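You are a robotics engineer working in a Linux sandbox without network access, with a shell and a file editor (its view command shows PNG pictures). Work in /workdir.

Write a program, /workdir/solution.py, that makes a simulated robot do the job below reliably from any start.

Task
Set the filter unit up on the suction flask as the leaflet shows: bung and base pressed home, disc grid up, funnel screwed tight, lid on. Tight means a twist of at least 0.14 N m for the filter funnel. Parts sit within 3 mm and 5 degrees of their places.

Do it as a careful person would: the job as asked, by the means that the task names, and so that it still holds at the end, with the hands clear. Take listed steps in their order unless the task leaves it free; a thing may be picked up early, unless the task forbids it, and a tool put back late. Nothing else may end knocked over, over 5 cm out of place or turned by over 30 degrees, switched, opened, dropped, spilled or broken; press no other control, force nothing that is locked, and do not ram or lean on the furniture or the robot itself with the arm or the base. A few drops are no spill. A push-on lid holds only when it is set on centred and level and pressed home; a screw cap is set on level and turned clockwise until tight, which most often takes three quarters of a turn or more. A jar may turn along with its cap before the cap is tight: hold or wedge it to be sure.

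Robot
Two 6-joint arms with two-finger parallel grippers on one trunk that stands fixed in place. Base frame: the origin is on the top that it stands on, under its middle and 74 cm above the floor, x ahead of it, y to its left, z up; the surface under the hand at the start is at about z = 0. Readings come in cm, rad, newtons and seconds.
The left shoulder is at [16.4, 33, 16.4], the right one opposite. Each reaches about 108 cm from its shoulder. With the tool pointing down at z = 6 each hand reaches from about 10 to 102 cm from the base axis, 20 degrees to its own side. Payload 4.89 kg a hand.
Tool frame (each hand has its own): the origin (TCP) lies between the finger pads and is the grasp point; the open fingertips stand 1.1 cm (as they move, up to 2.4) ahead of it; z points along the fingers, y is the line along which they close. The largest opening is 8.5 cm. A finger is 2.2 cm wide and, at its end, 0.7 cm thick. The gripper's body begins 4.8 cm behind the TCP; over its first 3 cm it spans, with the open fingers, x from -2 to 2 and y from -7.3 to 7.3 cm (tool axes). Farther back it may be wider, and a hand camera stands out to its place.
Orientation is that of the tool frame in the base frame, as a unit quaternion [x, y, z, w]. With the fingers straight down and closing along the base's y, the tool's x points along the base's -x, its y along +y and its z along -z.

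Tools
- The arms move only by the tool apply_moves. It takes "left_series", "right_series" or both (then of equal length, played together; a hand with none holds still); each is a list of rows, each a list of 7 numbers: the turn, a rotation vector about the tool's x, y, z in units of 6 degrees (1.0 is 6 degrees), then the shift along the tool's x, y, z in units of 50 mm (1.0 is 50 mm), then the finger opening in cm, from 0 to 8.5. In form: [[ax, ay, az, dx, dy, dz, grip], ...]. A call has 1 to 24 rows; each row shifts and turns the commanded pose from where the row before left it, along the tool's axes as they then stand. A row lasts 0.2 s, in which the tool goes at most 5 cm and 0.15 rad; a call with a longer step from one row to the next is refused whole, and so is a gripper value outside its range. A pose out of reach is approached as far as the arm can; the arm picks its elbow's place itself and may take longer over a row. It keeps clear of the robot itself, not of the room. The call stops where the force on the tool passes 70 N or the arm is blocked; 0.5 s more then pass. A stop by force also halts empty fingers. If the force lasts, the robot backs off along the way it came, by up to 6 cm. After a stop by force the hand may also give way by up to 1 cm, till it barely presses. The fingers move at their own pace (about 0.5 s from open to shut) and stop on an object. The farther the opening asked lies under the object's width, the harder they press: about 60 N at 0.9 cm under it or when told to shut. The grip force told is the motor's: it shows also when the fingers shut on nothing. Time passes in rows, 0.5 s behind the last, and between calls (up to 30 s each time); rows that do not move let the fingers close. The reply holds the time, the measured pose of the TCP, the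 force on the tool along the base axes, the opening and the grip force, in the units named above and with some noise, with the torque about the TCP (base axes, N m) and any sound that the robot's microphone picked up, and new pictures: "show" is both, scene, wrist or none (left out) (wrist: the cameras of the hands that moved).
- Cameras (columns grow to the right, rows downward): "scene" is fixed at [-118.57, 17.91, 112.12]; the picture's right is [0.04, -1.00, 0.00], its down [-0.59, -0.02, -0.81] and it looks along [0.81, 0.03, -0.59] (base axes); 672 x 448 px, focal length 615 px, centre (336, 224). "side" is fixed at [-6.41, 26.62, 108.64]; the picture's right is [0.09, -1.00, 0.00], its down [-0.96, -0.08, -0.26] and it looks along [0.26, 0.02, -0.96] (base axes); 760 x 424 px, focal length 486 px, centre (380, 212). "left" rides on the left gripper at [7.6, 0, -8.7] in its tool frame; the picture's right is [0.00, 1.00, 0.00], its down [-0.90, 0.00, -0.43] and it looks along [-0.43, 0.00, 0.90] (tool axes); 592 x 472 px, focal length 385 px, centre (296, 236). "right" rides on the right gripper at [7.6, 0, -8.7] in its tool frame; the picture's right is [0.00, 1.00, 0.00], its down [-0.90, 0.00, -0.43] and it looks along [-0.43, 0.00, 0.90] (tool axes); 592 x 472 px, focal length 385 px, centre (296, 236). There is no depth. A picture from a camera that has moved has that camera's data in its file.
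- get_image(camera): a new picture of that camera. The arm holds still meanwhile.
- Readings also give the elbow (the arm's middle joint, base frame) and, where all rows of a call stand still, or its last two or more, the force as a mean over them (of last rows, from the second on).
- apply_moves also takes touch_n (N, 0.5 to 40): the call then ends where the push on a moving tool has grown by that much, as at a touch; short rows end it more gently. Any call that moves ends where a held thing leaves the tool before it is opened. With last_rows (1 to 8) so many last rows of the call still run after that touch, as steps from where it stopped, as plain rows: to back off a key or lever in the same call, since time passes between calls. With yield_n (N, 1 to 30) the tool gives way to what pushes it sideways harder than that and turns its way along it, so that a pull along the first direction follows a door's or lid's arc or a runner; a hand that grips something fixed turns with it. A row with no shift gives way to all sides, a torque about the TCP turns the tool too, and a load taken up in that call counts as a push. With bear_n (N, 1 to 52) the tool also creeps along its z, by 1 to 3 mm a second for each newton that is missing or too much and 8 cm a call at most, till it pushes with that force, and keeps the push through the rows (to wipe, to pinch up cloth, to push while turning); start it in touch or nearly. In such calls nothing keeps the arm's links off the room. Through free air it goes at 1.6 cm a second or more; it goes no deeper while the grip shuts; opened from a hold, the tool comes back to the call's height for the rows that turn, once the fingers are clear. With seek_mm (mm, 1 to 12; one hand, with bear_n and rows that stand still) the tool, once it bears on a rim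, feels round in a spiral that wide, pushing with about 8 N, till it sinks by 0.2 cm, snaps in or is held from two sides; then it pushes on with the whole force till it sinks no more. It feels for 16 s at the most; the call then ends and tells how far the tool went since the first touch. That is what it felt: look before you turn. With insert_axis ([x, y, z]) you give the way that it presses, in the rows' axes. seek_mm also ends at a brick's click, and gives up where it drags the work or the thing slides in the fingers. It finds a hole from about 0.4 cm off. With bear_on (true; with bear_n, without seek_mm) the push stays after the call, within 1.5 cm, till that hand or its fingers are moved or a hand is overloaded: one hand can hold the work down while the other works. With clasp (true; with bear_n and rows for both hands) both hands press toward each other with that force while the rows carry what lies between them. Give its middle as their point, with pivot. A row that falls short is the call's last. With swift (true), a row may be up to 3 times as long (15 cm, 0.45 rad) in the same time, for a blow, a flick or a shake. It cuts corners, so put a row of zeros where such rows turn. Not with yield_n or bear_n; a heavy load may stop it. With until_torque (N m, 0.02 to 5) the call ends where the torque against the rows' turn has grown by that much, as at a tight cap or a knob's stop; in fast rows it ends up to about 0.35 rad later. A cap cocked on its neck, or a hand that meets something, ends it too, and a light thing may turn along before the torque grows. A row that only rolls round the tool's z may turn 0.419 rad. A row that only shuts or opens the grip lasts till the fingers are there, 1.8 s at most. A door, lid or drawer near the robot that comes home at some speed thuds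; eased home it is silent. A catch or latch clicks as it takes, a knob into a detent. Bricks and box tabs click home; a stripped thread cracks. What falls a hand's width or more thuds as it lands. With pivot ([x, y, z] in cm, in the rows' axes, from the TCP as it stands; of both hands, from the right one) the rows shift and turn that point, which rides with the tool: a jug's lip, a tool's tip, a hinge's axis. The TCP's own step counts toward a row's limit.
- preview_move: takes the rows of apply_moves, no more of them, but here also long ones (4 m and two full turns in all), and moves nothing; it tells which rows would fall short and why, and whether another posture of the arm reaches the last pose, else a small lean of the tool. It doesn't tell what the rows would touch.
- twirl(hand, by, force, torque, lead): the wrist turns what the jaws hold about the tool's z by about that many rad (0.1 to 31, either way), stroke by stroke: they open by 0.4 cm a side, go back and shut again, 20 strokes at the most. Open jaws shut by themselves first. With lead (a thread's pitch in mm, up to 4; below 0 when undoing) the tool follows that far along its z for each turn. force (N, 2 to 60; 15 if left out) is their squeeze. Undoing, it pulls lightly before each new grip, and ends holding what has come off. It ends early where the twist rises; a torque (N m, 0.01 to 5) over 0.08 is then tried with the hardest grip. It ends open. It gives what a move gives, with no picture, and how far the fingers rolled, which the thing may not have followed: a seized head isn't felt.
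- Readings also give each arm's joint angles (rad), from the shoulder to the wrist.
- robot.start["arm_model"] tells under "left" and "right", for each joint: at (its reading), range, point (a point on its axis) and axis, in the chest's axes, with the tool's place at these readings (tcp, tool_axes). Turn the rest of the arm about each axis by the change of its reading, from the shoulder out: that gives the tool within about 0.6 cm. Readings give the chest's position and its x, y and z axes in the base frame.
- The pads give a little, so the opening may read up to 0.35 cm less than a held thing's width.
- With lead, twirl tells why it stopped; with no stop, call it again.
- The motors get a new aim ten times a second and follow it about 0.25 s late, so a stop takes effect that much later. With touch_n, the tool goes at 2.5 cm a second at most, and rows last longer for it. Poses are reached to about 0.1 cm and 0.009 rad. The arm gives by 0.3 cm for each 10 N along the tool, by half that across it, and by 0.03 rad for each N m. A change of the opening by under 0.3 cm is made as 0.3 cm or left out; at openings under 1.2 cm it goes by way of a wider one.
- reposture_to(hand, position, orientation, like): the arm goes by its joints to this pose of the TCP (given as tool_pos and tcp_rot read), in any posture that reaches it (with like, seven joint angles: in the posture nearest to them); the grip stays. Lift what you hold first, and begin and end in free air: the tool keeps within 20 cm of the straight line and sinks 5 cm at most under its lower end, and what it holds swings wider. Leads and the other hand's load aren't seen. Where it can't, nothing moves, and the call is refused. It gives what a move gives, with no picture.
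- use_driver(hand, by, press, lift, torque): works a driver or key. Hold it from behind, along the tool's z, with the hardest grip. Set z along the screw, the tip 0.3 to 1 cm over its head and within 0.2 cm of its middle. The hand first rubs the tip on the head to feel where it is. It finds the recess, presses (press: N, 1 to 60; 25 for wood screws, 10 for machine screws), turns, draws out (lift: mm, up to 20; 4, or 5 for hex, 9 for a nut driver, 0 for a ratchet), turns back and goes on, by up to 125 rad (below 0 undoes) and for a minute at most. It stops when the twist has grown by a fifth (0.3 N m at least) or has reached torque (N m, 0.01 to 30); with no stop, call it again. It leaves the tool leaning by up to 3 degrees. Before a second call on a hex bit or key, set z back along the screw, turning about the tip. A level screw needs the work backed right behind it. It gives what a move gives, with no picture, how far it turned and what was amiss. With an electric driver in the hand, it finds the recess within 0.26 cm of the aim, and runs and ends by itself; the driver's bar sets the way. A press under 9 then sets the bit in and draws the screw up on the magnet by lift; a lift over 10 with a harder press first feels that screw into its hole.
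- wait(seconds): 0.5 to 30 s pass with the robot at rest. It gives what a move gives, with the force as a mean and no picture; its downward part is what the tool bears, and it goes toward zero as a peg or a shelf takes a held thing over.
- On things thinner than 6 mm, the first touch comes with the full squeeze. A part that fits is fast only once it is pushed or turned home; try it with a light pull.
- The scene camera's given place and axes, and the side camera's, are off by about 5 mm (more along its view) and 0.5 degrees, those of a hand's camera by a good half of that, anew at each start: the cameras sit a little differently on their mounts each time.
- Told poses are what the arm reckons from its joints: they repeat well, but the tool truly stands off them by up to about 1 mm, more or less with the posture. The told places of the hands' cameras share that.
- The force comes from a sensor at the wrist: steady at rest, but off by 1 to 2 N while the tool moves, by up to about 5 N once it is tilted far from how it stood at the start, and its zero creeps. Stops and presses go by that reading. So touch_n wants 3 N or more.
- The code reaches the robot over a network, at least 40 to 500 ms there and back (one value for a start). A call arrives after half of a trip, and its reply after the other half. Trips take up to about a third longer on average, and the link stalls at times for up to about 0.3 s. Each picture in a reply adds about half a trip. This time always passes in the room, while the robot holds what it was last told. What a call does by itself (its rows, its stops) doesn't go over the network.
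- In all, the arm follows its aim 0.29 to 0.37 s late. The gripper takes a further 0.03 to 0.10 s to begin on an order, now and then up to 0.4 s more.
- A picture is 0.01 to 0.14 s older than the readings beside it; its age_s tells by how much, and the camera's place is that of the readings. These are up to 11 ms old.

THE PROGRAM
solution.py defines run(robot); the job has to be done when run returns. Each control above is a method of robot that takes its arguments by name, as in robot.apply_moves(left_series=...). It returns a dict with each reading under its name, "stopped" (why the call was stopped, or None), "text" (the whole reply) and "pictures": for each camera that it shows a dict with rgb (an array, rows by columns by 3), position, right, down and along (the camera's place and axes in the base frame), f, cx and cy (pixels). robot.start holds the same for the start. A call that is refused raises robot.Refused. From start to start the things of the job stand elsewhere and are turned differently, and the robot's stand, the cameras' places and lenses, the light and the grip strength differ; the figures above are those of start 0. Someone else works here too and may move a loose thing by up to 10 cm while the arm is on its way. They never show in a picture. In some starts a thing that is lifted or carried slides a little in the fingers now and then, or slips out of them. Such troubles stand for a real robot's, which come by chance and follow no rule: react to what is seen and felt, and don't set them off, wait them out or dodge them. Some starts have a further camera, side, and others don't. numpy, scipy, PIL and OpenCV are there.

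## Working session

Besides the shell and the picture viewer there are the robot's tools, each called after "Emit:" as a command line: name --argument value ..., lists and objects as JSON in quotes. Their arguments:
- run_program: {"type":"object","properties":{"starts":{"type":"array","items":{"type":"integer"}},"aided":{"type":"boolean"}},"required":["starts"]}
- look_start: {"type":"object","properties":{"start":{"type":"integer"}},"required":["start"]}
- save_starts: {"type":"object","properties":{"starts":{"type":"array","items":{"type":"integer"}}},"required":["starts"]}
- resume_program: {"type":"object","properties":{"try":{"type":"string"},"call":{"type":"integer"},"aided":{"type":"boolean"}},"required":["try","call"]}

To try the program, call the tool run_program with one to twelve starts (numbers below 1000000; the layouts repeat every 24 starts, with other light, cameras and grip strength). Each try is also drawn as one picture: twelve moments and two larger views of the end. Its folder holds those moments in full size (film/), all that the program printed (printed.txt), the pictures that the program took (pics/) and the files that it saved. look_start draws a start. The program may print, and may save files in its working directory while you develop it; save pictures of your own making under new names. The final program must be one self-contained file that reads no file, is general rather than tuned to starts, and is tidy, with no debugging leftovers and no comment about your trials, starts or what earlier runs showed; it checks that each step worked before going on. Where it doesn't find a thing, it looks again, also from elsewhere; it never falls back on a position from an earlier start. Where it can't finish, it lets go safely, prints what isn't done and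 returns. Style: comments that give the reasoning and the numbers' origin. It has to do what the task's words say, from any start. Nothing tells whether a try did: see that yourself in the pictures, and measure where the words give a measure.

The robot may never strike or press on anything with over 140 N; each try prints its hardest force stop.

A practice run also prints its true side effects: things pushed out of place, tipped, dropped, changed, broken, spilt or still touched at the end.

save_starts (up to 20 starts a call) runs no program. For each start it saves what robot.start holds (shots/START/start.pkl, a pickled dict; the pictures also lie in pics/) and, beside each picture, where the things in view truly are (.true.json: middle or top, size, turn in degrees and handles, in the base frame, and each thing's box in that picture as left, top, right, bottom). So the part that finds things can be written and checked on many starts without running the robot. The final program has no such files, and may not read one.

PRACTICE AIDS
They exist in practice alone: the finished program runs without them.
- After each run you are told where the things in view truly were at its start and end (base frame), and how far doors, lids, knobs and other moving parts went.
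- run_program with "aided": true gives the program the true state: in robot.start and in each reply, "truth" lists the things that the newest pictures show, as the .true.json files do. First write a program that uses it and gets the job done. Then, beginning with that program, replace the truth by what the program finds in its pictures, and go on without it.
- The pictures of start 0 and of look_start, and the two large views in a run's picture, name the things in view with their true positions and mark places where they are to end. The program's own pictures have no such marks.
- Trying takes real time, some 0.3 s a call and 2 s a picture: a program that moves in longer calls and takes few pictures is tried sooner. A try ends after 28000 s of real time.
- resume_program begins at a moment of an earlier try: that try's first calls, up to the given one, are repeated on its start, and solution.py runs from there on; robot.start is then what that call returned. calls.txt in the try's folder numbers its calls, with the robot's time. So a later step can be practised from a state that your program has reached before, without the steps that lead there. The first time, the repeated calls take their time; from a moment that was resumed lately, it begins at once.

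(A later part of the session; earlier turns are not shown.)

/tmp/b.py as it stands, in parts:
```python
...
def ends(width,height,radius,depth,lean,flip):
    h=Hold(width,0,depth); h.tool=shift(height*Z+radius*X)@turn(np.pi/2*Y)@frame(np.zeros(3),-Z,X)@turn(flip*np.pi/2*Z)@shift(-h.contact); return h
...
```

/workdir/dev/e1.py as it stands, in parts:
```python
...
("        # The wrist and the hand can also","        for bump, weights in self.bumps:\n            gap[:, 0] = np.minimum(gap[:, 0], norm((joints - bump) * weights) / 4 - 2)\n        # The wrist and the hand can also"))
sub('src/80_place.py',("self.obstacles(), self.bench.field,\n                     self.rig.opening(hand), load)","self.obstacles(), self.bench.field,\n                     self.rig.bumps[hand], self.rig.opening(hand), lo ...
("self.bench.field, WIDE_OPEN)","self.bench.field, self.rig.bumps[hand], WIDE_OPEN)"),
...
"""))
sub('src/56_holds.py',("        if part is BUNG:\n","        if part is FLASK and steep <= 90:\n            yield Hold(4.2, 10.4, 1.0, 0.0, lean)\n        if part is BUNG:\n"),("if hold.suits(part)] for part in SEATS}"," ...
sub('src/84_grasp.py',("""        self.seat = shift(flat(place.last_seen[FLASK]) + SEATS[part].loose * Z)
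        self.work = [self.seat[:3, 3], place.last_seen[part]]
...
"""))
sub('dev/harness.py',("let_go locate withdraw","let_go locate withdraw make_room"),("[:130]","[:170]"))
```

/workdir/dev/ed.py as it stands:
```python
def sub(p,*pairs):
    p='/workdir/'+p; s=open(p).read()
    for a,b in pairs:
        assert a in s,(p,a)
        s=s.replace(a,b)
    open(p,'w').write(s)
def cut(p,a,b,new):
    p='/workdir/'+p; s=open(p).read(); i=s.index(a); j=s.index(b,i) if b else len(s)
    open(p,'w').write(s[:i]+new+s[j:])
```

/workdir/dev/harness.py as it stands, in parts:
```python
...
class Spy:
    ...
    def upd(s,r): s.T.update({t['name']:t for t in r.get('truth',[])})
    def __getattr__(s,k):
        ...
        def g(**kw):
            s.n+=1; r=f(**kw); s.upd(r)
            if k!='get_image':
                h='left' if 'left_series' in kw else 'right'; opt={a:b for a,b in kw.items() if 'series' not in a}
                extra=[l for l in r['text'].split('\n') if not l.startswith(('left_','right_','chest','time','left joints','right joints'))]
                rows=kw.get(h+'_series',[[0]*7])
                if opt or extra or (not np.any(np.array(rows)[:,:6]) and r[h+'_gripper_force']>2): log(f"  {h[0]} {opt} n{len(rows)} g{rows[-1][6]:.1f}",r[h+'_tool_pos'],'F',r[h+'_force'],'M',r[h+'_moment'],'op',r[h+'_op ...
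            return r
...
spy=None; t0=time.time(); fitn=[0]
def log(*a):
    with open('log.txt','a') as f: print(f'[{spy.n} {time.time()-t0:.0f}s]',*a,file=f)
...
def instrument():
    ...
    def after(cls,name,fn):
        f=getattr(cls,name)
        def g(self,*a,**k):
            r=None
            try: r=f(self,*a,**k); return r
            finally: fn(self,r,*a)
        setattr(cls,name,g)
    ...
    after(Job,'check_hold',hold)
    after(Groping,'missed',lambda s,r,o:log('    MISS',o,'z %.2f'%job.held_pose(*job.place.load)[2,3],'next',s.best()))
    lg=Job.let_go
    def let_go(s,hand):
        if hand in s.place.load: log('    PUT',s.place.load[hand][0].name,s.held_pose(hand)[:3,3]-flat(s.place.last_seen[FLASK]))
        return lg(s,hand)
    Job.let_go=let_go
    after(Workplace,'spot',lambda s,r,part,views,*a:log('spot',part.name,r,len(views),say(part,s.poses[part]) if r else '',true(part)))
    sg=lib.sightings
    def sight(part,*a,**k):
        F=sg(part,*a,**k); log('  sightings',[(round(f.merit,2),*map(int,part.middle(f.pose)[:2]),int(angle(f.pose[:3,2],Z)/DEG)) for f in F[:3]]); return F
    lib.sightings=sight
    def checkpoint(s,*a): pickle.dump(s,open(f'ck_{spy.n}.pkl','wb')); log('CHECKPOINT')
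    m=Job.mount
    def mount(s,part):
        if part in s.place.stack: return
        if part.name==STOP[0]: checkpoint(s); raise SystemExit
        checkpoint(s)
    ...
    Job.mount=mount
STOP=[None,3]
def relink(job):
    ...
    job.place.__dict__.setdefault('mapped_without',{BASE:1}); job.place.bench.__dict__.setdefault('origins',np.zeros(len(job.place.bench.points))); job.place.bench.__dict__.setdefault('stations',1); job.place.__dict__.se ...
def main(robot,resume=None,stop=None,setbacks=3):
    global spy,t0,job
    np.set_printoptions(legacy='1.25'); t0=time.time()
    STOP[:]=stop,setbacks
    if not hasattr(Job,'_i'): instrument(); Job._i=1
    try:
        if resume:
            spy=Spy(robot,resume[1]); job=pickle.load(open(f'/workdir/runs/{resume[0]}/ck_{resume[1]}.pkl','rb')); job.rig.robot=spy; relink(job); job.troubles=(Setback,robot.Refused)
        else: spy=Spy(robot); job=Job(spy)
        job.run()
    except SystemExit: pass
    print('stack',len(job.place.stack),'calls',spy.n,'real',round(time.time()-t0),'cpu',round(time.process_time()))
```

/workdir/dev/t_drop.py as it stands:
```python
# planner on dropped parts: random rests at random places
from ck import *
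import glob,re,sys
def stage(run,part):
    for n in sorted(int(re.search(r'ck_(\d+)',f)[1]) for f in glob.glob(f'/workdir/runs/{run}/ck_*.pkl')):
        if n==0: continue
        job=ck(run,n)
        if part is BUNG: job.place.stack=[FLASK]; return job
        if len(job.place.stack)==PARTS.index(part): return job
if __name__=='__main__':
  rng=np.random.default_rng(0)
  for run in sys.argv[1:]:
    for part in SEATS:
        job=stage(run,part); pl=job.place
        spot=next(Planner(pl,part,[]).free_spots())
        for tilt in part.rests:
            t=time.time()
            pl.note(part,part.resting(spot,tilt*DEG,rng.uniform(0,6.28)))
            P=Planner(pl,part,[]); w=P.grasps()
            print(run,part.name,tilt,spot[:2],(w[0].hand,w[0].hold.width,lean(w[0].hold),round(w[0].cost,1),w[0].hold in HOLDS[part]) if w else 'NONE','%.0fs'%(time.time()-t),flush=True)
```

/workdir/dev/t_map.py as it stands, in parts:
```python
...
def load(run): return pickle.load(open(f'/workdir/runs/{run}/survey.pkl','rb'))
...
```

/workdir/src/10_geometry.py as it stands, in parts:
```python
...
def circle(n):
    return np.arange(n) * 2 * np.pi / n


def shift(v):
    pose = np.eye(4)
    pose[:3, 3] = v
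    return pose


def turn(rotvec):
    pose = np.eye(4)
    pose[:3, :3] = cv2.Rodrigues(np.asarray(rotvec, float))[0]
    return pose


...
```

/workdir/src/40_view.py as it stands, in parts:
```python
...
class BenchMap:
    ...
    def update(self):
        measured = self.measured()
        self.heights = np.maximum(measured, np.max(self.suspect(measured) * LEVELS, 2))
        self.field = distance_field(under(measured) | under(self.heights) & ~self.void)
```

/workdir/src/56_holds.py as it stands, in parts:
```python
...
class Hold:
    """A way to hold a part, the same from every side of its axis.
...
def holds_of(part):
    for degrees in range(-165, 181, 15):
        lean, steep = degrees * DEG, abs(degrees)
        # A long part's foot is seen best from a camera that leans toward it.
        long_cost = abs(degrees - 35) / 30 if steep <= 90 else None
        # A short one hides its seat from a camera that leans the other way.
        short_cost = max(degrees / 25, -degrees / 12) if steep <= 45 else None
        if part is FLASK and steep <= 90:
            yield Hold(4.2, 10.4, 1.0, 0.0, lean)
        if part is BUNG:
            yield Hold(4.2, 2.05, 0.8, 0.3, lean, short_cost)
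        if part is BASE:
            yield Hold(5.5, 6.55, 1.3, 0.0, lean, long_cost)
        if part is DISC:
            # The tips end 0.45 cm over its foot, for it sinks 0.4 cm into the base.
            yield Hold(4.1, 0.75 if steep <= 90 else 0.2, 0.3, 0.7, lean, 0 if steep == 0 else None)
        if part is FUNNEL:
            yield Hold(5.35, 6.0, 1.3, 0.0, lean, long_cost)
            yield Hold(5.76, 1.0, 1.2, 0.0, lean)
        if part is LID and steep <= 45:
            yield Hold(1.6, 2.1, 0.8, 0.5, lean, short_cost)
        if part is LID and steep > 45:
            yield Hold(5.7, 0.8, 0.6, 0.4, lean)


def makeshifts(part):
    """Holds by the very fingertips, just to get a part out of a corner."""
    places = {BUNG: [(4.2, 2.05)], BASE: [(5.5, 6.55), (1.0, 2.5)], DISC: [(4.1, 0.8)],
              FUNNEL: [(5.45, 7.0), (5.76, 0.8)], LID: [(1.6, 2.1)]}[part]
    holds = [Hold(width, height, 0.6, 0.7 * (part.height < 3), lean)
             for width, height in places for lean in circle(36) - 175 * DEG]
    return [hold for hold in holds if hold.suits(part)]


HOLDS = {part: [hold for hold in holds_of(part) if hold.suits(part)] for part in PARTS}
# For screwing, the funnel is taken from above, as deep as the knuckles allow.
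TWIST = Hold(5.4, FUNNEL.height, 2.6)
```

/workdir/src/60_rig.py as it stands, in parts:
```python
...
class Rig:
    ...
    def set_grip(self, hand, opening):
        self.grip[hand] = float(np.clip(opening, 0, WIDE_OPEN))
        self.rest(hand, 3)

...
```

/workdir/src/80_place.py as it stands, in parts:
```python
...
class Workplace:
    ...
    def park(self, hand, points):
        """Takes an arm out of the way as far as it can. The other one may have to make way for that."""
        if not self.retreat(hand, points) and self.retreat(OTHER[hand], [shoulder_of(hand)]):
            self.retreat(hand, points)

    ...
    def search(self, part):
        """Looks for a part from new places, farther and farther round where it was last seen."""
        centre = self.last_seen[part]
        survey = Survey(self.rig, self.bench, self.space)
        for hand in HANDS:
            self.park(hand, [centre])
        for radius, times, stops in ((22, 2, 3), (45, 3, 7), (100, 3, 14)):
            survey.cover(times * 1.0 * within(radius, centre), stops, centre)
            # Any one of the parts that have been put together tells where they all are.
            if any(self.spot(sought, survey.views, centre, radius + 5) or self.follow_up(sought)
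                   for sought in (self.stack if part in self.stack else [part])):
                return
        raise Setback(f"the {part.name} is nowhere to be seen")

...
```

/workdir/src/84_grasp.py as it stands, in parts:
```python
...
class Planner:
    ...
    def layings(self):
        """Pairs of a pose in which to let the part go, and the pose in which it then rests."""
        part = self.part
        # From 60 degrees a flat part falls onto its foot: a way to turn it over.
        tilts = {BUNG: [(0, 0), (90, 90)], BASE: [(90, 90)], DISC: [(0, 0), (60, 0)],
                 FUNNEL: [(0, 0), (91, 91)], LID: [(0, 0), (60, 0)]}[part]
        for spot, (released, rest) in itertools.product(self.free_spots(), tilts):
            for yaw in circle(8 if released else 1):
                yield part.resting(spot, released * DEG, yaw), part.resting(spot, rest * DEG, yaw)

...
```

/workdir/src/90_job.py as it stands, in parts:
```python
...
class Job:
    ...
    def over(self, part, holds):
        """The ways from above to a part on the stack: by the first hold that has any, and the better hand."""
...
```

View /workdir/v/c2437.png

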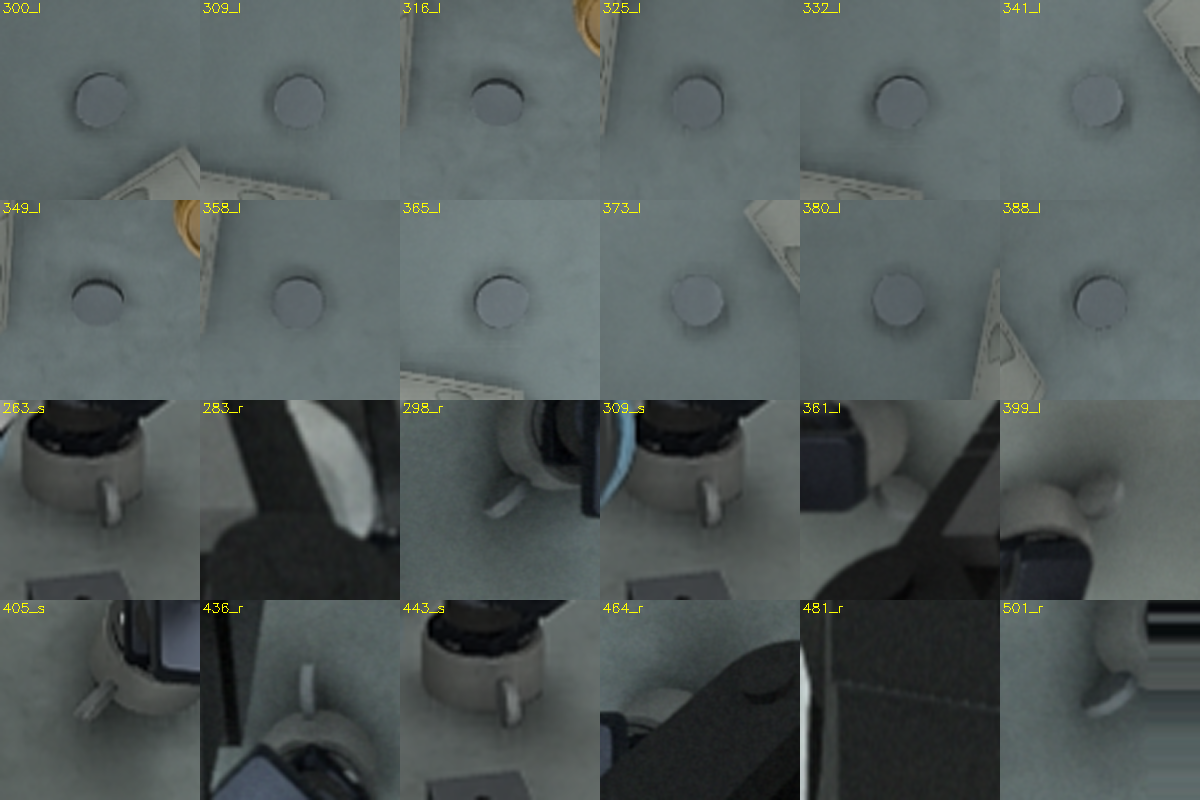

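```bash
cd /workdir && sed -n '1,/^class BenchMap/p' src/40_view.py
```

```text
# ---------------------------------------------------------------------------
# Pictures, and the map of the bench that is made from them.
# ---------------------------------------------------------------------------

# A hand camera in its tool frame, as the robot's description gives it.
CAMERA = frame([7.6, 0, -8.7], [-0.4316, 0, 0.902], Y)


class View:
    """A picture with its camera, and the robot's own balls, which hide a part of it."""

    def __init__(self, name, rgb, told, focal, centre, balls):
        self.name, self.focal, self.centre, self.balls = name, focal, centre, balls
        self.rgb, self.shape = rgb, rgb.shape[:2]
        self.told = told
        self.pose = told        # until the error of the camera's mount is known
        self.held = []          # the (solid, pose) of what the hand carries before its camera

    def edges(self):
        return Edges(self)

    def colours(self):
        return colour_masks(self)

    @property
    def eye(self):
        return self.pose[:3, 3]

    @property
    def tool(self):
        """Where the tool was that carries the camera."""
        return self.told @ inv(CAMERA)

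    def project(self, points):
        local = (points - self.eye) @ self.pose[:3, :3]
        return self.centre + self.focal * local[..., :2] / np.maximum(local[..., 2:], 1e-3)

    def rays(self, pixels):
        local = (np.asarray(pixels) - self.centre) / self.focal
        return local @ self.pose[:3, :2].T + self.pose[:3, 2]

    def at_height(self, pixels, height):
        rays = self.rays(pixels)
        return self.eye + rays * ((height - self.eye[2]) / rays[..., 2])[..., None]

    def homography(self, height):
        """From x and y on a level plane to pixels."""
        lens = np.diag([self.focal, self.focal, 1.0])
        lens[:2, 2] = self.centre
        return lens @ self.pose[:3, :3].T @ np.c_[X, Y, height * Z - self.eye]

    def inside(self, pixels, border=3):
        return np.all((pixels >= border) & (pixels <= np.array(self.shape[::-1]) - 1 - border), -1)

    def shows(self, points, border=3):
        """Which points lie in the picture with no part of the robot before them."""
        shown = self.inside(self.project(points), border)
        shown[shown] = ~behind_balls(self.eye, points[shown], self.balls)
        return shown

    def hidden(self, points, things):
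        """Which points lie behind any of some (solid, pose) pairs."""
        hidden = np.zeros(len(points), bool)
        for solid, pose in things:
            hidden |= solid.hides(apply(inv(pose), points), apply(inv(pose), self.eye))
        return hidden

    def robot_mask(self):
        mask = np.zeros(self.shape, np.uint8)
        ring = np.array([heading(a) for a in circle(16)])
        for ball in self.balls:
            if (ball[:3] - self.eye) @ self.pose[:3, 2] > ball[3]:
                rim = apply(frame(ball[:3], ball[:3] - self.eye), 1.1 * ball[3] * ring)
                cv2.fillPoly(mask, [np.clip(self.project(rim), -9999, 9999).astype(np.int32)], 1)
        return cv2.dilate(mask, np.ones((9, 9), np.uint8)) > 0

    def grey(self):
        return self.rgb.astype(np.float32).mean(2)


def behind_balls(eye, points, balls):
    rays, offsets = unit(points - eye), balls[:, :3] - eye
    along = rays @ offsets.T
    chord = balls[:, 3] ** 2 - norm(offsets) ** 2 + along ** 2
    return np.any((chord > 0) & (along > 0) & (along < norm(points - eye)[:, None]), 1)


def sample(image, pixels):
    """The image's values at pixels given as (rows, columns, 2)."""
    return cv2.remap(image, pixels.astype(np.float32), None, cv2.INTER_LINEAR,
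                     borderMode=cv2.BORDER_REPLICATE)


def detail(view):
    """The picture's fine pattern, its local energy, and the energy of mere grain."""
    grey = np.log(view.grey() + 12)
    pattern = cv2.GaussianBlur(grey, (0, 0), 0.9) - cv2.GaussianBlur(grey, (0, 0), 2.5)
    energy = cv2.blur(pattern * pattern, (7, 7))
    return pattern, energy, np.percentile(energy, 30)


def stereo(views):
    """Points on edges and print, from pictures taken a few cm apart.

    The others are laid over the first by way of level planes, from the floor
    up; a pixel takes the height at which they agree, if that height is unique.
    Also gives, for every second pixel, the greatest height that it may have.
    """
    first = views[0]
    own, energy, grain = detail(first)
    top = first.eye[2]
    heights = top - 1 / np.linspace(1 / (top + 85), 1 / (top - 33), 110)
    others = [(view, detail(view)[0] * ~view.robot_mask()) for view in views[1:]]
    cost = np.zeros((len(heights),) + own[::2, ::2].shape, np.float32)
    for k, height in enumerate(heights):
        for view, image in others:
            warp = view.homography(height) @ inv(first.homography(height))
            laid = cv2.warpPerspective(image, warp, first.shape[::-1],
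                                       flags=cv2.INTER_LINEAR | cv2.WARP_INVERSE_MAP)
            mismatch = cv2.blur((own - laid) ** 2, (7, 7))
            mismatch /= energy + cv2.blur(laid * laid, (7, 7)) + grain
            cost[k] += mismatch[::2, ::2] / len(others)
    index = np.arange(len(heights))[:, None, None]
    best, least = cost.argmin(0), cost.min(0)
    ceiling = np.where(least < 0.35, heights[np.max(index * (cost < least + 0.1), 0)], 99.0)
    rival = np.where(np.abs(index - best) > 4, cost, 9).min(0)
    rows, columns = np.nonzero((least < 0.15) & (rival > 2 * least + 0.12) & (best > 0)
                               & (best < len(heights) - 1)
                               & ((energy > 8 * grain) & ~first.robot_mask())[::2, ::2])
    k = best[rows, columns]
    before, at, after = (cost[k + d, rows, columns] for d in (-1, 0, 1))
    fine = k + 0.5 * (before - after) / (before - 2 * at + after + 1e-6)
    points = first.at_height(2.0 * np.c_[columns, rows], np.interp(fine, index.ravel(), heights))
    # Farther off than a metre, the error in depth passes a cell of the map.
    points = points[(points[:, 2] > 1.2) & (norm(points - first.eye) < 100)]
    on_robot = norm(points[:, None] - first.balls[:, :3]) < first.balls[:, 3] + 1.8
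    return points[~on_robot.any(1)], ceiling


PLACES = np.dstack([*np.indices(GRID_SIZE[:2]), np.zeros(GRID_SIZE[:2])]) + GRID_LOW
# From just under a shoulder's housing to just over a standing leaflet.
LEVELS = np.arange(9.0, 28.0, 2.0)
VOXELS = (PLACES[:, :, None] + LEVELS[:, None] * Z).astype(np.float32)


def within(radius, point):
    """The map's cells round a point."""
    return norm(PLACES[..., :2] - point[:2]) < radius


class BenchMap:
```

```bash
cd /workdir && cp -r src v/src_bak3 && python3 - <<'E'
import sys; sys.path.insert(0,'dev')
from ed import *
sub('src/56_holds.py',("""            yield Hold(4.2, 2.05, 0.8, 0.3, lean, short_cost)
""","""            yield Hold(4.2, 2.05, 0.8, 0.3, lean, short_cost) if steep < 120 else Hold(4.2, 1.6, 0.6, 0.6, lean)
"""),
("""             for width, height in places for lean in circle(36) - 175 * DEG]
""","""             for width, height in places for lean in circle(36) - 175 * DEG]
    # What has rolled up to something leaves no room for a finger on that side, but can be taken by its ends.
    if part in (BUNG, DISC, FUNNEL):
        for sense in (-1, 1):
            holds.append(Hold(part.height, 0.0, 1.3 - part.radius))
            holds[-1].tool = shift(part.height / 2 * Z) @ turn(sense * np.pi / 2 * X) @ holds[-1].tool
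"""))
sub('src/84_grasp.py',("""        # From 60 degrees a flat part falls onto its foot: a way to turn it over.
        tilts = {BUNG: [(0, 0), (90, 90)], BASE: [(90, 90)], DISC: [(0, 0), (60, 0)],
                 FUNNEL: [(0, 0), (91, 91)], LID: [(0, 0), (60, 0)]}[part]""",
"""        # A flat part that is let go on its edge, leaning, tips onto its foot: a way to turn it over.
        tilts = {BUNG: [(0, 0), (90, 90)], BASE: [(90, 90)], DISC: [(0, 0), (45, 0), (90, 90)],
                 FUNNEL: [(0, 0), (91, 91)], LID: [(0, 0), (45, 0), (75, 0)]}[part]"""))
sub('src/80_place.py',("""            self.park(hand, [centre])
""","""            self.park(hand, [centre])
            if hand not in self.load:
                self.rig.set_grip(hand, WIDE_OPEN)      # takes the fingers out of the picture's middle
"""))
sub('dev/harness.py',("""            s.n+=1; r=f(**kw); s.upd(r)
""","""            if DROP and k=='apply_moves' and len(kw)==1 and job.place.load:
                (h,(part,_)),=job.place.load.items(); rows=kw.get(h+'_series')
                if rows and DROP.get(part.name) and np.any(np.array(rows)[:,:6]):
                    n=DROP[part.name]; DROP[part.name]=max(0,n-len(rows))
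                    if n<=len(rows):
                        rows=[list(x) for x in rows[:n+1]]; g0=rows[0][6]
                        for x in rows[max(0,n-2):]: x[6]=min(8.5,g0+2.0)
                        s.n+=2; f(**{h+'_series':rows}); r=dict(f(**{h+'_series':[[0]*6+[g0]]*3})); s.upd(r)
                        r['stopped']='the held thing left the tool'; log('DROPPED left the tool [\\'',part.name,r[h+'_tool_pos']); return r
            s.n+=1; r=f(**kw); s.upd(r)
"""),
("STOP=[None,3]","STOP=[None,3]; DROP={}"),
("setbacks=3):","setbacks=3,drop=()):"),
("    STOP[:]=stop,setbacks\n","    STOP[:]=stop,setbacks; rng=np.random.default_rng(int(np.sum(robot.start['pictures']['scene']['rgb'])) if robot.start.get('pictures',{}).get('scene') else 0); DROP.update({p:int(rng.integers(7,28)) for p in drop})\n"),
("    sg=lib.sightings\n","""    after(Survey,'cover',lambda s,r,*a:pickle.dump((s.views,[s.rig.latest[c] for c in s.rig.fixed_cameras],dict(spy.T)),open(f'sv_{spy.n}.pkl','wb')))
    sg=lib.sightings
"""))
E
cd dev && python3 t_drop.py 044_start20 | grep -v " 0 \["; cat > ../solution.py <<'E'
import sys; sys.path.insert(0,'/workdir/dev')
import harness
def run(robot): harness.main(robot,setbacks=9,drop='bung base disc funnel lid'.split())
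E
df -h /workdir | tail -1; du -sh /workdir/runs
```

```text
044_start20 bung 64.5 [78. 36.] ('left', 4.2, 45, np.float64(6.5), True) 1s
044_start20 bung 90 [78. 36.] ('left', 4.2, 105, np.float64(12.3), True) 7s
044_start20 bung 180 [78. 36.] ('left', 4.2, -135, np.float64(13.0), True) 6s
044_start20 base 90 [78. 36.] ('left', 5.5, 60, np.float64(2.2), True) 1s
044_start20 base 67.5 [78. 36.] ('left', 5.5, 45, np.float64(1.5), True) 1s
044_start20 base 105 [78. 36.] ('left', 5.5, 75, np.float64(5.0), True) 1s
044_start20 base 180 [78. 36.] ('left', 1.0, -155, np.float64(0.2), False) 8s
044_start20 disc 90 [78. 36.] ('left', 4.1, -60, np.float64(11.6), True) 12s
044_start20 disc 180 [78. 36.] ('left', 4.1, -135, np.float64(20.9), True) 11s
044_start20 funnel 91 [51. 42.] ('left', 5.35, 30, np.float64(2.5), True) 1s
044_start20 funnel 180 [51. 42.] ('left', 5.76, 120, np.float64(10.0), True) 9s
044_start20 lid 142 [74. 50.] ('left', 5.7, -135, np.float64(18.9), True) 11s
044_start20 lid 180 [74. 50.] ('left', 5.7, -135, np.float64(15.5), True) 11s
/dev/vda        252G   23G   59G  28% /
21G	/workdir/runs
```

```bash
cd /workdir && du -s runs/* | sort -n | tail -5; du -sh runs/044_start20/* | sort -h | tail -4; rm -f runs/03[0-9]_*/fit_*.pkl runs/03[0-9]_*/ck_*.pkl runs/02[3-9]_*/*.pkl; du -sh runs
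```

```text
508920	runs/039_start8
629388	runs/040_start9
730876	runs/044_start24
774812	runs/044_start26
822272	runs/044_start37
61M	runs/044_start20/ck_158.pkl
61M	runs/044_start20/ck_200.pkl
61M	runs/044_start20/ck_232.pkl
61M	runs/044_start20/ck_284.pkl
14G	runs
```

Emit:
run_program --starts '[49,51,52,53,54,55,58,60,62,68]' --aided true

```text
start 49: the program ran to its end; ended at 1062 s after 509 calls; force stops 1, the hardest at 70 N; side effects: none; picture: runs/045_start49/film.png
truly, at the start (base frame, cm): suction flask middle [26.1, 20.6, 5.5], turned -11.0 degrees; filter disc middle [36.3, 42.4, 0.5], turned 43.0 degrees; funnel lid middle [13.6, 10.9, 1.3], turned -54.0 degrees; silicone bung middle [22.3, 1.2, 1.4], turned 24.0 degrees; filter base middle [11.5, 20.7, 2.8], turned -24.0 degrees; filter funnel middle [36.6, 24.6, 2.8], turned 80.0 degrees; filter leaflet middle [58.9, 25.9, 13.3], turned -98.0 degrees; stem holder middle [25.0, 51.5, 1.8], turned -90.0 degrees; green oxygen sensor middle [24.0, -12.6, 4.3], turned -90.0 degrees; blue acidity sensor middle [24.0, -16.2, 4.3], turned -90.0 degrees
truly, at the end (base frame, cm): suction flask middle [26.1, 20.5, 5.5], turned -59.0 degrees; filter disc middle [26.0, 20.7, 15.9], turned -35.0 degrees; funnel lid middle [26.0, 20.6, 23.3], turned -64.0 degrees; silicone bung middle [26.0, 20.7, 11.1], turned 12.0 degrees; filter base middle [26.0, 20.7, 11.7], turned 159.0 degrees; filter funnel middle [26.0, 20.7, 18.7], turned 171.0 degrees; stem holder middle [25.0, 51.5, 1.8], turned -90.0 degrees; green oxygen sensor middle [24.0, -12.6, 4.3], turned -90.0 degrees
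Trouble with the bung: it slipped out of the fingers.
Trouble with the base: it slipped out of the fingers.
Trouble with the disc: it slipped out of the fingers.
Trouble with the funnel: it slipped out of the fingers.
Trouble with the lid: it slipped out of the fingers.
The filter unit is set up.
stack 6 calls 509 real 1699 cpu 262

start 51: the program ran to its end; ended at 1124 s after 517 calls; force stops 0; side effects: none; picture: runs/045_start51/film.png
truly, at the start (base frame, cm): suction flask middle [69.9, -37.9, 5.5], turned -39.0 degrees; filter disc middle [39.2, -41.0, 0.5], turned 97.0 degrees; funnel lid middle [15.1, -24.3, 1.3], turned 51.0 degrees; silicone bung middle [45.7, -35.4, 1.4], turned -127.0 degrees; filter base middle [54.9, -24.1, 2.8], turned 128.0 degrees; filter funnel middle [32.3, -29.3, 2.8], turned -99.0 degrees; filter leaflet middle [32.8, -63.1, 13.3], turned 133.0 degrees; stem holder middle [61.2, -47.0, 1.8], turned 135.0 degrees; green oxygen sensor middle [16.5, -1.0, 4.3], turned 135.0 degrees; blue acidity sensor middle [14.0, 1.6, 4.3], turned 135.0 degrees; yellow turbidity sensor middle [11.5, 4.1, 4.3], turned 135.0 degrees
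truly, at the end (base frame, cm): suction flask middle [70.2, -38.2, 5.5], turned -78.0 degrees; filter disc middle [70.2, -38.0, 15.9], turned 32.0 degrees; funnel lid middle [70.2, -38.0, 23.3], turned 101.0 degrees; silicone bung middle [70.2, -38.0, 11.1], turned -175.0 degrees; filter base middle [70.2, -38.0, 11.7], turned 69.0 degrees; filter funnel middle [70.2, -38.0, 18.7], turned -83.0 degrees
Trouble with the bung: it slipped out of the fingers.
Trouble with the base: it slipped out of the fingers.
Trouble with the base: it slipped out of the fingers.
Trouble with the base: it slipped out of the fingers.
Trouble with the disc: it slipped out of the fingers.
Trouble with the funnel: it slipped out of the fingers.
Trouble with the lid: it slipped out of the fingers.
The filter unit is set up.
stack 6 calls 517 real 1915 cpu 332

start 52: the program ran to its end; ended at 753 s after 408 calls; force stops 0; side effects: none; picture: runs/045_start52/film.png
truly, at the start (base frame, cm): suction flask middle [69.5, 62.3, 5.5], turned -127.0 degrees; filter disc middle [52.0, 51.8, 0.5], turned 40.0 degrees; funnel lid middle [65.7, 28.4, 1.3], turned -75.0 degrees; silicone bung middle [63.7, 44.5, 1.4], turned -69.0 degrees; filter base middle [55.4, 17.6, 2.8], turned -116.0 degrees; filter funnel middle [37.8, 38.8, 2.8], turned -20.0 degrees; filter leaflet middle [38.3, 69.3, 13.3], turned 41.0 degrees
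truly, at the end (base frame, cm): suction flask middle [70.1, 62.5, 5.5], turned 176.0 degrees; funnel lid middle [70.4, 62.6, 23.3], turned -84.0 degrees; silicone bung middle [70.3, 62.5, 11.1], turned -112.0 degrees; filter base middle [70.3, 62.5, 11.7], turned -139.0 degrees; filter funnel middle [70.3, 62.5, 18.7], turned 23.0 degrees
Trouble with the bung: it slipped out of the fingers.
Trouble with the base: it slipped out of the fingers.
Trouble with the disc: it slipped out of the fingers.
Trouble with the funnel: it slipped out of the fingers.
Trouble with the lid: it slipped out of the fingers.
The filter unit is set up.
stack 6 calls 408 real 1369 cpu 205

start 53: the program ran to its end; ended at 1246 s after 515 calls; force stops 0; side effects: none; picture: runs/045_start53/film.png
truly, at the start (base frame, cm): suction flask middle [51.9, -53.0, 5.5], turned -25.0 degrees; filter disc middle [66.7, -26.6, 0.5], turned 110.0 degrees; funnel lid middle [26.0, -25.4, 1.3], turned -165.0 degrees; silicone bung middle [41.1, -21.3, 1.4], turned -152.0 degrees; filter base middle [58.1, -39.1, 2.8], turned 55.0 degrees; filter funnel middle [32.4, -34.6, 2.8], turned 44.0 degrees; filter leaflet middle [32.7, -60.5, 13.3], turned 132.0 degrees; green oxygen sensor middle [23.6, -8.1, 4.3], turned 135.0 degrees
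truly, at the end (base frame, cm): suction flask middle [52.5, -53.4, 5.5], turned -51.0 degrees; filter disc middle [52.4, -53.2, 15.9], turned -1.0 degrees; funnel lid middle [52.3, -53.2, 23.3], turned 15.0 degrees; silicone bung middle [52.4, -53.3, 11.1], turned 45.0 degrees; filter base middle [52.4, -53.3, 11.7], turned -91.0 degrees; filter funnel middle [52.4, -53.3, 18.7], turned -23.0 degrees
Trouble with the bung: it slipped out of the fingers.
Trouble with the bung: it slipped out of the fingers.
Trouble with the base: it slipped out of the fingers.
Trouble with the disc: it slipped out of the fingers.
Trouble with the funnel: it slipped out of the fingers.
Trouble with the lid: it slipped out of the fingers.
The filter unit is set up.
stack 6 calls 515 real 1868 cpu 271

start 54: the program ran to its end; ended at 1256 s after 491 calls; force stops 0; side effects: wj funnel is still touched; picture: runs/045_start54/film.png
truly, at the start (base frame, cm): suction flask middle [50.8, -24.7, 5.5], turned -121.0 degrees; filter disc middle [58.3, -46.6, 0.5], turned 161.0 degrees; funnel lid middle [42.7, -37.9, 1.3], turned 84.0 degrees; silicone bung middle [38.6, -18.6, 1.4], turned 143.0 degrees; filter base middle [60.3, -33.1, 2.8], turned -140.0 degrees; filter funnel middle [47.0, -12.5, 2.8], turned -32.0 degrees; filter leaflet middle [38.3, -70.0, 13.3], turned 129.0 degrees; green oxygen sensor middle [23.6, -8.1, 4.3], turned 135.0 degrees; blue acidity sensor middle [21.1, -5.5, 4.3], turned 135.0 degrees; stem holder middle [68.2, -54.1, 1.8], turned 135.0 degrees; yellow turbidity sensor middle [18.5, -3.0, 4.3], turned 135.0 degrees; red conductivity sensor middle [16.0, -0.4, 4.3], turned 135.0 degrees; sensor holder middle [17.0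, -1.4, 2.5], turned 135.0 degrees; wiper shaft middle [13.4, 2.1, 5.5], turned 135.0 degrees
truly, at the end (base frame, cm): suction flask middle [52.6, -28.2, 5.5], turned -125.0 degrees; filter disc middle [52.8, -28.0, 15.9], turned 152.0 degrees; funnel lid middle [42.7, -37.9, 1.3], turned 84.0 degrees; silicone bung middle [52.8, -28.0, 11.1], turned 115.0 degrees; filter base middle [52.8, -28.0, 11.7], turned 139.0 degrees; filter funnel middle [73.8, -25.2, 55.7], turned 48.0 degrees
Trouble with the bung: it slipped out of the fingers.
Trouble with the base: it slipped out of the fingers.
Trouble with the base: the right arm has no free way.
Trouble with the base: the right arm has no free way.
Trouble with the base: the right arm has no free way.
Trouble with the base: the right arm has no free way.
Trouble with the base: the right arm has no free way.
Trouble with the disc: it slipped out of the fingers.
Trouble with the funnel: it slipped out of the fingers.
too many Setback('the lid is nowhere to be seen')
stack 4 calls 491 real 2055 cpu 350

start 55: the program ran to its end; ended at 1238 s after 549 calls; force stops 0; side effects: none; picture: runs/045_start55/film.png
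truly, at the start (base frame, cm): suction flask middle [37.5, -35.9, 5.5], turned 121.0 degrees; filter disc middle [71.3, -41.8, 0.5], turned 89.0 degrees; funnel lid middle [51.9, -15.2, 1.3], turned 151.0 degrees; silicone bung middle [57.7, -23.2, 1.4], turned -166.0 degrees; filter base middle [55.9, -52.0, 2.8], turned -108.0 degrees; filter funnel middle [41.9, -49.4, 2.8], turned 24.0 degrees; filter leaflet middle [30.6, -69.0, 13.3], turned 133.0 degrees; stem holder middle [68.2, -54.1, 1.8], turned 135.0 degrees; green oxygen sensor middle [23.6, -8.1, 4.3], turned 135.0 degrees; blue acidity sensor middle [21.1, -5.5, 4.3], turned 135.0 degrees; yellow turbidity sensor middle [18.5, -3.0, 4.3], turned 135.0 degrees; red conductivity sensor middle [16.0, -0.4, 4.3], turned 135.0 degrees; sensor holder middle [17.0, -1.4, 2.5], turned 135.0 degrees; wiper shaft middle [13.4, 2.1, 5.5], turned 135.0 degrees; wiper brush middle [10.1, 5.4, 4.0], turned 135.0 degrees
truly, at the end (base frame, cm): suction flask middle [39.6, -32.7, 5.5], turned 101.0 degrees; filter disc middle [39.7, -33.0, 15.9], turned -47.0 degrees; funnel lid middle [39.7, -32.9, 23.3], turned -97.0 degrees; silicone bung middle [39.7, -32.9, 11.1], turned -114.0 degrees; filter base middle [39.7, -32.9, 11.7], turned 10.0 degrees; filter funnel middle [39.7, -32.9, 18.7], turned -69.0 degrees
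Trouble with the bung: it slipped out of the fingers.
Trouble with the base: it slipped out of the fingers.
Trouble with the disc: it slipped out of the fingers.
Trouble with the funnel: it slipped out of the fingers.
Trouble with the lid: it slipped out of the fingers.
The filter unit is set up.
stack 6 calls 549 real 1966 cpu 339

start 58: the program ran to its end; ended at 496 s after 278 calls; force stops 0; side effects: none; picture: runs/045_start58/film.png
truly, at the start (base frame, cm): suction flask middle [33.8, -25.5, 5.5], turned 101.0 degrees; filter disc middle [18.9, -46.8, 0.5], turned -43.0 degrees; funnel lid middle [39.4, -56.1, 1.3], turned -169.0 degrees; silicone bung middle [12.3, -30.8, 1.4], turned -78.0 degrees; filter base middle [22.0, -13.0, 2.8], turned -52.0 degrees; filter funnel middle [25.7, -34.9, 2.8], turned 15.0 degrees; filter leaflet middle [46.7, -7.5, 13.3], turned -36.0 degrees
truly, at the end (base frame, cm): suction flask middle [33.8, -25.5, 5.5], turned 101.0 degrees; filter disc middle [18.9, -46.8, 0.5], turned -43.0 degrees; funnel lid middle [39.4, -56.1, 1.3], turned -169.0 degrees; silicone bung middle [18.5, -33.0, 1.4], turned -145.0 degrees; filter base middle [24.9, -6.8, 2.8], turned -175.0 degrees; filter funnel middle [25.7, -34.9, 2.8], turned 15.0 degrees
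Trouble with the bung: it slipped out of the fingers.
Trouble with the bung: no hand can take it where it lies.
Trouble with the bung: no hand can take it where it lies.
Trouble with the bung: no hand can take it where it lies.
Trouble with the bung: no hand can take it where it lies.
Trouble with the bung: no hand can take it where it lies.
Trouble with the bung: no hand can take it where it lies.
Trouble with the bung: no hand can take it where it lies.
Not done: bung, base, disc, funnel, lid
stack 1 calls 278 real 1073 cpu 211

start 60: the program ran to its end; ended at 2563 s after 1157 calls; force stops 0; side effects: wj funnel on the floor; picture: runs/045_start60/film.png
truly, at the start (base frame, cm): suction flask middle [30.4, -20.1, 5.5], turned -45.0 degrees; filter disc middle [25.3, -12.5, 0.5], turned 162.0 degrees; funnel lid middle [28.6, -35.9, 1.3], turned -135.0 degrees; silicone bung middle [33.6, -57.5, 1.4], turned 0.0 degrees; filter base middle [14.7, -16.8, 2.8], turned 51.0 degrees; filter funnel middle [17.5, -28.7, 2.8], turned -24.0 degrees; filter leaflet middle [53.9, -12.6, 13.3], turned -28.0 degrees; green oxygen sensor middle [54.2, -55.6, 4.3], turned -45.0 degrees; blue acidity sensor middle [56.7, -58.1, 4.3], turned -45.0 degrees; yellow turbidity sensor middle [59.3, -60.7, 4.3], turned -45.0 degrees; red conductivity sensor middle [61.8, -63.2, 4.3], turned -45.0 degrees; wiper shaft middle [64.4, -65.7, 5.5], turned -45.0 degrees; sensor holder middle [60.8, -62.2, 2.5], turned -45.0 degrees; stem holder middle [9.5, -9.5, 1.8], turned -45.0 degrees
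truly, at the end (base frame, cm): suction flask middle [30.6, -20.0, 5.5], turned -47.0 degrees; filter disc middle [30.5, -19.9, 15.9], turned -168.0 degrees; funnel lid middle [28.8, -36.0, 1.3], turned -149.0 degrees; silicone bung middle [30.5, -19.8, 11.1], turned 76.0 degrees; filter base middle [30.5, -19.8, 11.7], turned 95.0 degrees
Trouble with the bung: it slipped out of the fingers.
Trouble with the base: it slipped out of the fingers.
Trouble with the disc: it slipped out of the fingers.
Trouble with the funnel: the right upper arm leant on something, up to 6 N.
Trouble with the funnel: it slipped out of the fingers.
Trouble with the funnel: the funnel is nowhere to be seen.
Trouble with the funnel: the funnel is nowhere to be seen.
Trouble with the funnel: the funnel is nowhere to be seen.
Trouble with the funnel: the funnel is nowhere to be seen.
too many Setback('the funnel is nowhere to be seen')
stack 4 calls 1157 real 3245 cpu 687

start 62: the program ran to its end; ended at 754 s after 392 calls; force stops 2, the hardest at 70 N; side effects: none; picture: runs/045_start62/film.png
truly, at the start (base frame, cm): suction flask middle [20.1, 14.7, 5.5], turned -98.0 degrees; filter disc middle [19.5, 4.8, 0.5], turned 83.0 degrees; funnel lid middle [39.5, 10.2, 1.3], turned 24.0 degrees; silicone bung middle [9.9, 16.9, 1.4], turned -62.0 degrees; filter base middle [38.9, 26.6, 2.8], turned 93.0 degrees; filter funnel middle [13.7, 27.2, 2.8], turned -148.0 degrees; filter leaflet middle [58.0, 23.1, 13.3], turned -81.0 degrees; stem holder middle [25.0, 41.5, 1.8], turned -90.0 degrees; green oxygen sensor middle [24.0, -22.6, 4.3], turned -90.0 degrees; blue acidity sensor middle [24.0, -26.2, 4.3], turned -90.0 degrees
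truly, at the end (base frame, cm): suction flask middle [20.3, 14.5, 5.5], turned -113.0 degrees; filter disc middle [20.4, 14.8, 15.9], turned 81.0 degrees; funnel lid middle [20.4, 14.7, 23.3], turned 28.0 degrees; silicone bung middle [20.4, 14.8, 11.1], turned -91.0 degrees; filter base middle [20.4, 14.8, 11.7], turned -32.0 degrees; filter funnel middle [20.4, 14.8, 18.7], turned 66.0 degrees
Trouble with the bung: it slipped out of the fingers.
Trouble with the bung: it still stands 15 mm proud.
Trouble with the base: it slipped out of the fingers.
Trouble with the disc: it slipped out of the fingers.
Trouble with the funnel: it slipped out of the fingers.
Trouble with the lid: it slipped out of the fingers.
The filter unit is set up.
stack 6 calls 392 real 1379 cpu 215

start 68: the program ran to its end; ended at 805 s after 389 calls; force stops 0; side effects: none; picture: runs/045_start68/film.png
truly, at the start (base frame, cm): suction flask middle [62.6, 25.6, 5.5], turned 54.0 degrees; filter disc middle [60.0, 37.8, 0.5], turned -69.0 degrees; funnel lid middle [75.8, 52.9, 1.3], turned -11.0 degrees; silicone bung middle [76.4, 39.5, 1.4], turned 77.0 degrees; filter base middle [42.7, 36.9, 2.8], turned -86.0 degrees; filter funnel middle [49.4, 44.2, 2.8], turned 139.0 degrees; filter leaflet middle [32.3, 62.7, 13.3], turned 42.0 degrees; stem holder middle [37.8, 23.7, 1.8], turned 45.0 degrees
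truly, at the end (base frame, cm): suction flask middle [63.2, 25.5, 5.5], turned 43.0 degrees; filter disc middle [63.0, 25.3, 15.9], turned -106.0 degrees; funnel lid middle [63.1, 25.2, 23.3], turned -16.0 degrees; silicone bung middle [63.1, 25.3, 11.1], turned 45.0 degrees; filter base middle [63.1, 25.3, 11.7], turned 128.0 degrees; filter funnel middle [63.1, 25.3, 18.7], turned 68.0 degrees
Trouble with the bung: it slipped out of the fingers.
Trouble with the base: it slipped out of the fingers.
Trouble with the base: it slipped out of the fingers.
Trouble with the disc: it slipped out of the fingers.
Trouble with the funnel: it slipped out of the fingers.
Trouble with the lid: it slipped out of the fingers.
The filter unit is set up.
stack 6 calls 389 real 1501 cpu 260
```

```bash
cd /workdir; cat > dev/sm.sh <<'E'
#!/bin/bash
# summary of runs
cd /workdir/runs
for r in "$@"; do echo "== $r"; python3 - $r <<'P'
import sys,re
L=open(sys.argv[1]+'/log.txt').read().split('\n'); miss=0; o=[]; srch=False
for l in L:
    m=re.match(r'\[(\d+) (\d+)s\]\s+(.*)',l)
    if not m: continue
    n,t,x=m.groups()
    if x.startswith('MISS'): miss+=1
    elif x.startswith('PUT'): o.append(f'{x[4:6]}@'+x.split()[-1].rstrip(']')+(f'm{miss}' if miss else '')); miss=0
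    elif x.startswith('grip '): o.append(x[9:].split(' c')[0].replace('right ','r').replace('left ','l'))
    elif x.startswith('SETBACK'): o.append('SLIP' if 'Slipped' in x else f'@{n} '+x[8:110].upper())
    elif x.startswith('search'): o.append('S:'+x[7:9]); srch=True
    elif x.startswith('spot') and 'True' in x and (srch or int(n)>140): o.append(f'found{n} t'+re.search(r'tilt (\d+)',x)[1]+'/'+(re.search(r' t(\d+) z',x) or '??')[1]); srch=False
    elif x.startswith('lose'): o.append('lose:'+x[5:7])
    elif x.startswith('CHECK'): o.append(f'@{n}')
    elif 'until_torque' in x: o.append('T' if 'torque grew' in x else 't')
    if 'heard' in x and 'thud' not in x: o.append(re.search(r"heard: ([^']*)",x)[1])
    if 'leant' in x or 'passed its' in x: o.append(f'@{n} !!'+x[x.rfind(', \'') if 'passed' in x else x.rfind('[\''):][:70])
print(' '.join(o))
P
done
E
dev/sm.sh 045_start{49,51,52,53,54,55,58,60,62,68}
```

```text
== 045_start49
@0 r-0 SLIP @115 S:bu found133 t0/0 r-0 bu@ snap @170 r60 SLIP @187 lose:ba S:ba found211 t67/69 lose:ba found218 t90/90 l60 ba@7.73 snap @263 !!, 'st 8: the force on the tool passed its limit at 70 N (the readings  @266 r-0 SLIP @282 S:di found307 t0/0 r-0 di@15.56 @340 r75 SLIP @356 S:fu found374 t90/91 r90 fu@15.24 r-0 t T T @429 r-0 SLIP @446 lose:li S:li found469 t0/0 r-0 li@21.97
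== 045_start51
@0 r-0 SLIP bu@12.64 @105 snap @118 r60 SLIP ba@5.78 @132 S:ba found149 t180/180 l120 SLIP @167 S:ba found184 t180/180 r-155 SLIP @198 S:ba found215 t68/69 r30 ba@7.78 snap @256 r-15 di@-0.02 r-0 SLIP di@2.38 @287 S:di found304 t0/0 r-0 di@15.43m5 @361 l75 SLIP @379 S:fu found399 t89/91 l90 fu@ r-0 t T T @449 r15 SLIP @465 S:li found484 t0/0 r-0 li@21.98
== 045_start52
@0 lose:bu l-0 SLIP bu@11.92 @111 snap @124 l30 SLIP @140 S:ba found157 t68/69 l30 snap ba@7.62 @194 l-0 SLIP di@6.99 @210 S:di found227 t0/0 l-0 di@15.55 @258 l45 SLIP @273 S:fu found290 t91/91 l45 fu@15.27 l-0 t T T @340 l-0 SLIP @355 lose:li S:li found376 t0/0 l15 li@21.93
== 045_start53
@0 r15 SLIP bu@4.09 @96 S:bu found113 t180/0 l120 SLIP @129 S:bu found147 t0/0 l45 bu@10.12 snap @185 r75 SLIP ba@ @202 S:ba found219 t180/90 r-135 ba@2.95 l60 ba@7.88 snap @277 r-0 SLIP @291 S:di found308 t0/0 r-0 di@15.57m3 @353 l60 SLIP @371 lose:fu S:fu found394 t91/91 r45 fu@15.28 r-0 t T T @446 r30 SLIP li@3.97 @464 S:li found481 t0/0 r30 li@21.97
== 045_start54
@0 r-60 r30 SLIP @110 snap @124 r60 SLIP @139 lose:ba S:ba found167 t180/180 r145 @179 SETBACK('THE RIGHT ARM HAS NO FREE WAY') @180 @181 SETBACK('THE RIGHT ARM HAS NO FREE WAY') @182 @183 SETBACK('THE RIGHT ARM HAS NO FREE WAY') @184 @185 SETBACK('THE RIGHT ARM HAS NO FREE WAY') @186 @187 SETBACK('THE RIGHT ARM HAS NO FREE WAY') @188 ba@2.82 r75 snap ba@7.74 @236 r-0 SLIP @252 @261 r-0 SLIP @277 lose:fu S:fu found300 t180/180 r105 fu@2.97 r45 lose:li S:li @491 SETBACK('THE LID IS NOWHERE TO BE SEEN')
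== 045_start55
@0 r-15 r15 SLIP @109 lose:bu S:bu found133 t180/0 r120 bu@1.83 l30 bu@9.94 snap @188 r60 SLIP @204 S:ba found222 t180/180 r135 ba@2.85 l30 ba@7.74 snap @284 r-30 SLIP di@6.43 @302 S:di found319 t0/0 l30 di@0.08 l-0 di@15.43 @370 S:fu found388 t90/91 r-0 SLIP @402 S:fu found419 t92/91 r60 fu@m2 l-0 t T T @480 l15 SLIP @495 S:li found512 t0/0 l15 li@21.94
== 045_start58
@0 r30 lose:fl SLIP @106 lose:bu S:bu found129 t180/180 lose:bu @129 SETBACK('NO HAND CAN TAKE IT WHERE IT LIES') @129 S:bu found155 t180/180 lose:bu @155 SETBACK('NO HAND CAN TAKE IT WHERE IT LIES') @155 S:bu found179 t180/180 lose:bu @179 SETBACK('NO HAND CAN TAKE IT WHERE IT LIES') @179 S:bu found203 t180/180 lose:bu @203 SETBACK('NO HAND CAN TAKE IT WHERE IT LIES') @203 S:bu found227 t180/180 lose:bu @227 SETBACK('NO HAND CAN TAKE IT WHERE IT LIES') @227 S:bu found251 t180/180 lose:bu @251 SETBACK('NO HAND CAN TAKE IT WHERE IT LIES') @251 S:bu found275 t180/180 lose:bu @275 SETBACK('NO HAND CAN TAKE IT WHERE IT LIES')
== 045_start60
@0 r-0 SLIP @115 lose:bu S:bu found138 t0/0 r-0 bu@9.85 snap @175 r-95 SLIP @191 lose:ba S:ba found213 t180/90 r145 ba@2.75 r45 ba@7.77 snap @276 r15 SLIP di@5.35 @294 S:di found312 t0/0 r-0 di@15.47m4 @366 lose:fu found369 t91/91 r-45 @382 !!['the right upper arm leant on something, up to 6 N'] @383 !!['the right upper arm leant on something, up to 4 N'] @383 BLOCKED('THE RIGHT UPPER ARM LEANT ON SOMETHING, UP TO 6 N') @383 !!) @384 SLIP @389 S:fu @544 SETBACK('THE FUNNEL IS NOWHERE TO BE SEEN') @544 S:fu @695 SETBACK('THE FUNNEL IS NOWHERE TO BE SEEN') @695 S:fu @847 SETBACK('THE FUNNEL IS NOWHERE TO BE SEEN') @847 S:fu @1001 SETBACK('THE FUNNEL IS NOWHERE TO BE SEEN') @1001 S:fu @1157 SETBACK('THE FUNNEL IS NOWHERE TO BE SEEN')
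== 045_start62
@0 l15 SLIP bu@12.54 @101 @116 SETBACK('IT STILL STANDS 15 MM PROUD') @116 snap @122 !!, 'st 8: the force on the tool passed its limit at 70 N (the readings  @125 l60 SLIP @139 lose:ba S:ba found161 t67/69 l45 ba@7.74 snap @198 !!, 'st 8: the force on the tool passed its limit at 70 N (the readings  @201 l-0 SLIP di@16.66 @226 @235 l60 SLIP fu@6.36 @251 S:fu found269 t91/91 l60 fu@15.25 l-0 t T T @323 l-0 SLIP @339 S:li found357 t0/0 l-0 li@21.96
== 045_start68
@0 l-0 SLIP bu@11.93 @100 snap @113 lose:ba S:ba found138 t104/107 l85 SLIP @154 S:ba found174 t180/180 l-135 SLIP @188 S:ba found205 t67/69 l30 ba@7.71 snap @244 l-0 SLIP di@17.43 @266 @274 l-90 SLIP @290 S:fu found307 t90/91 l75 fu@15.25 l-0 t T T @359 l-0 SLIP li@24.24 @380
```

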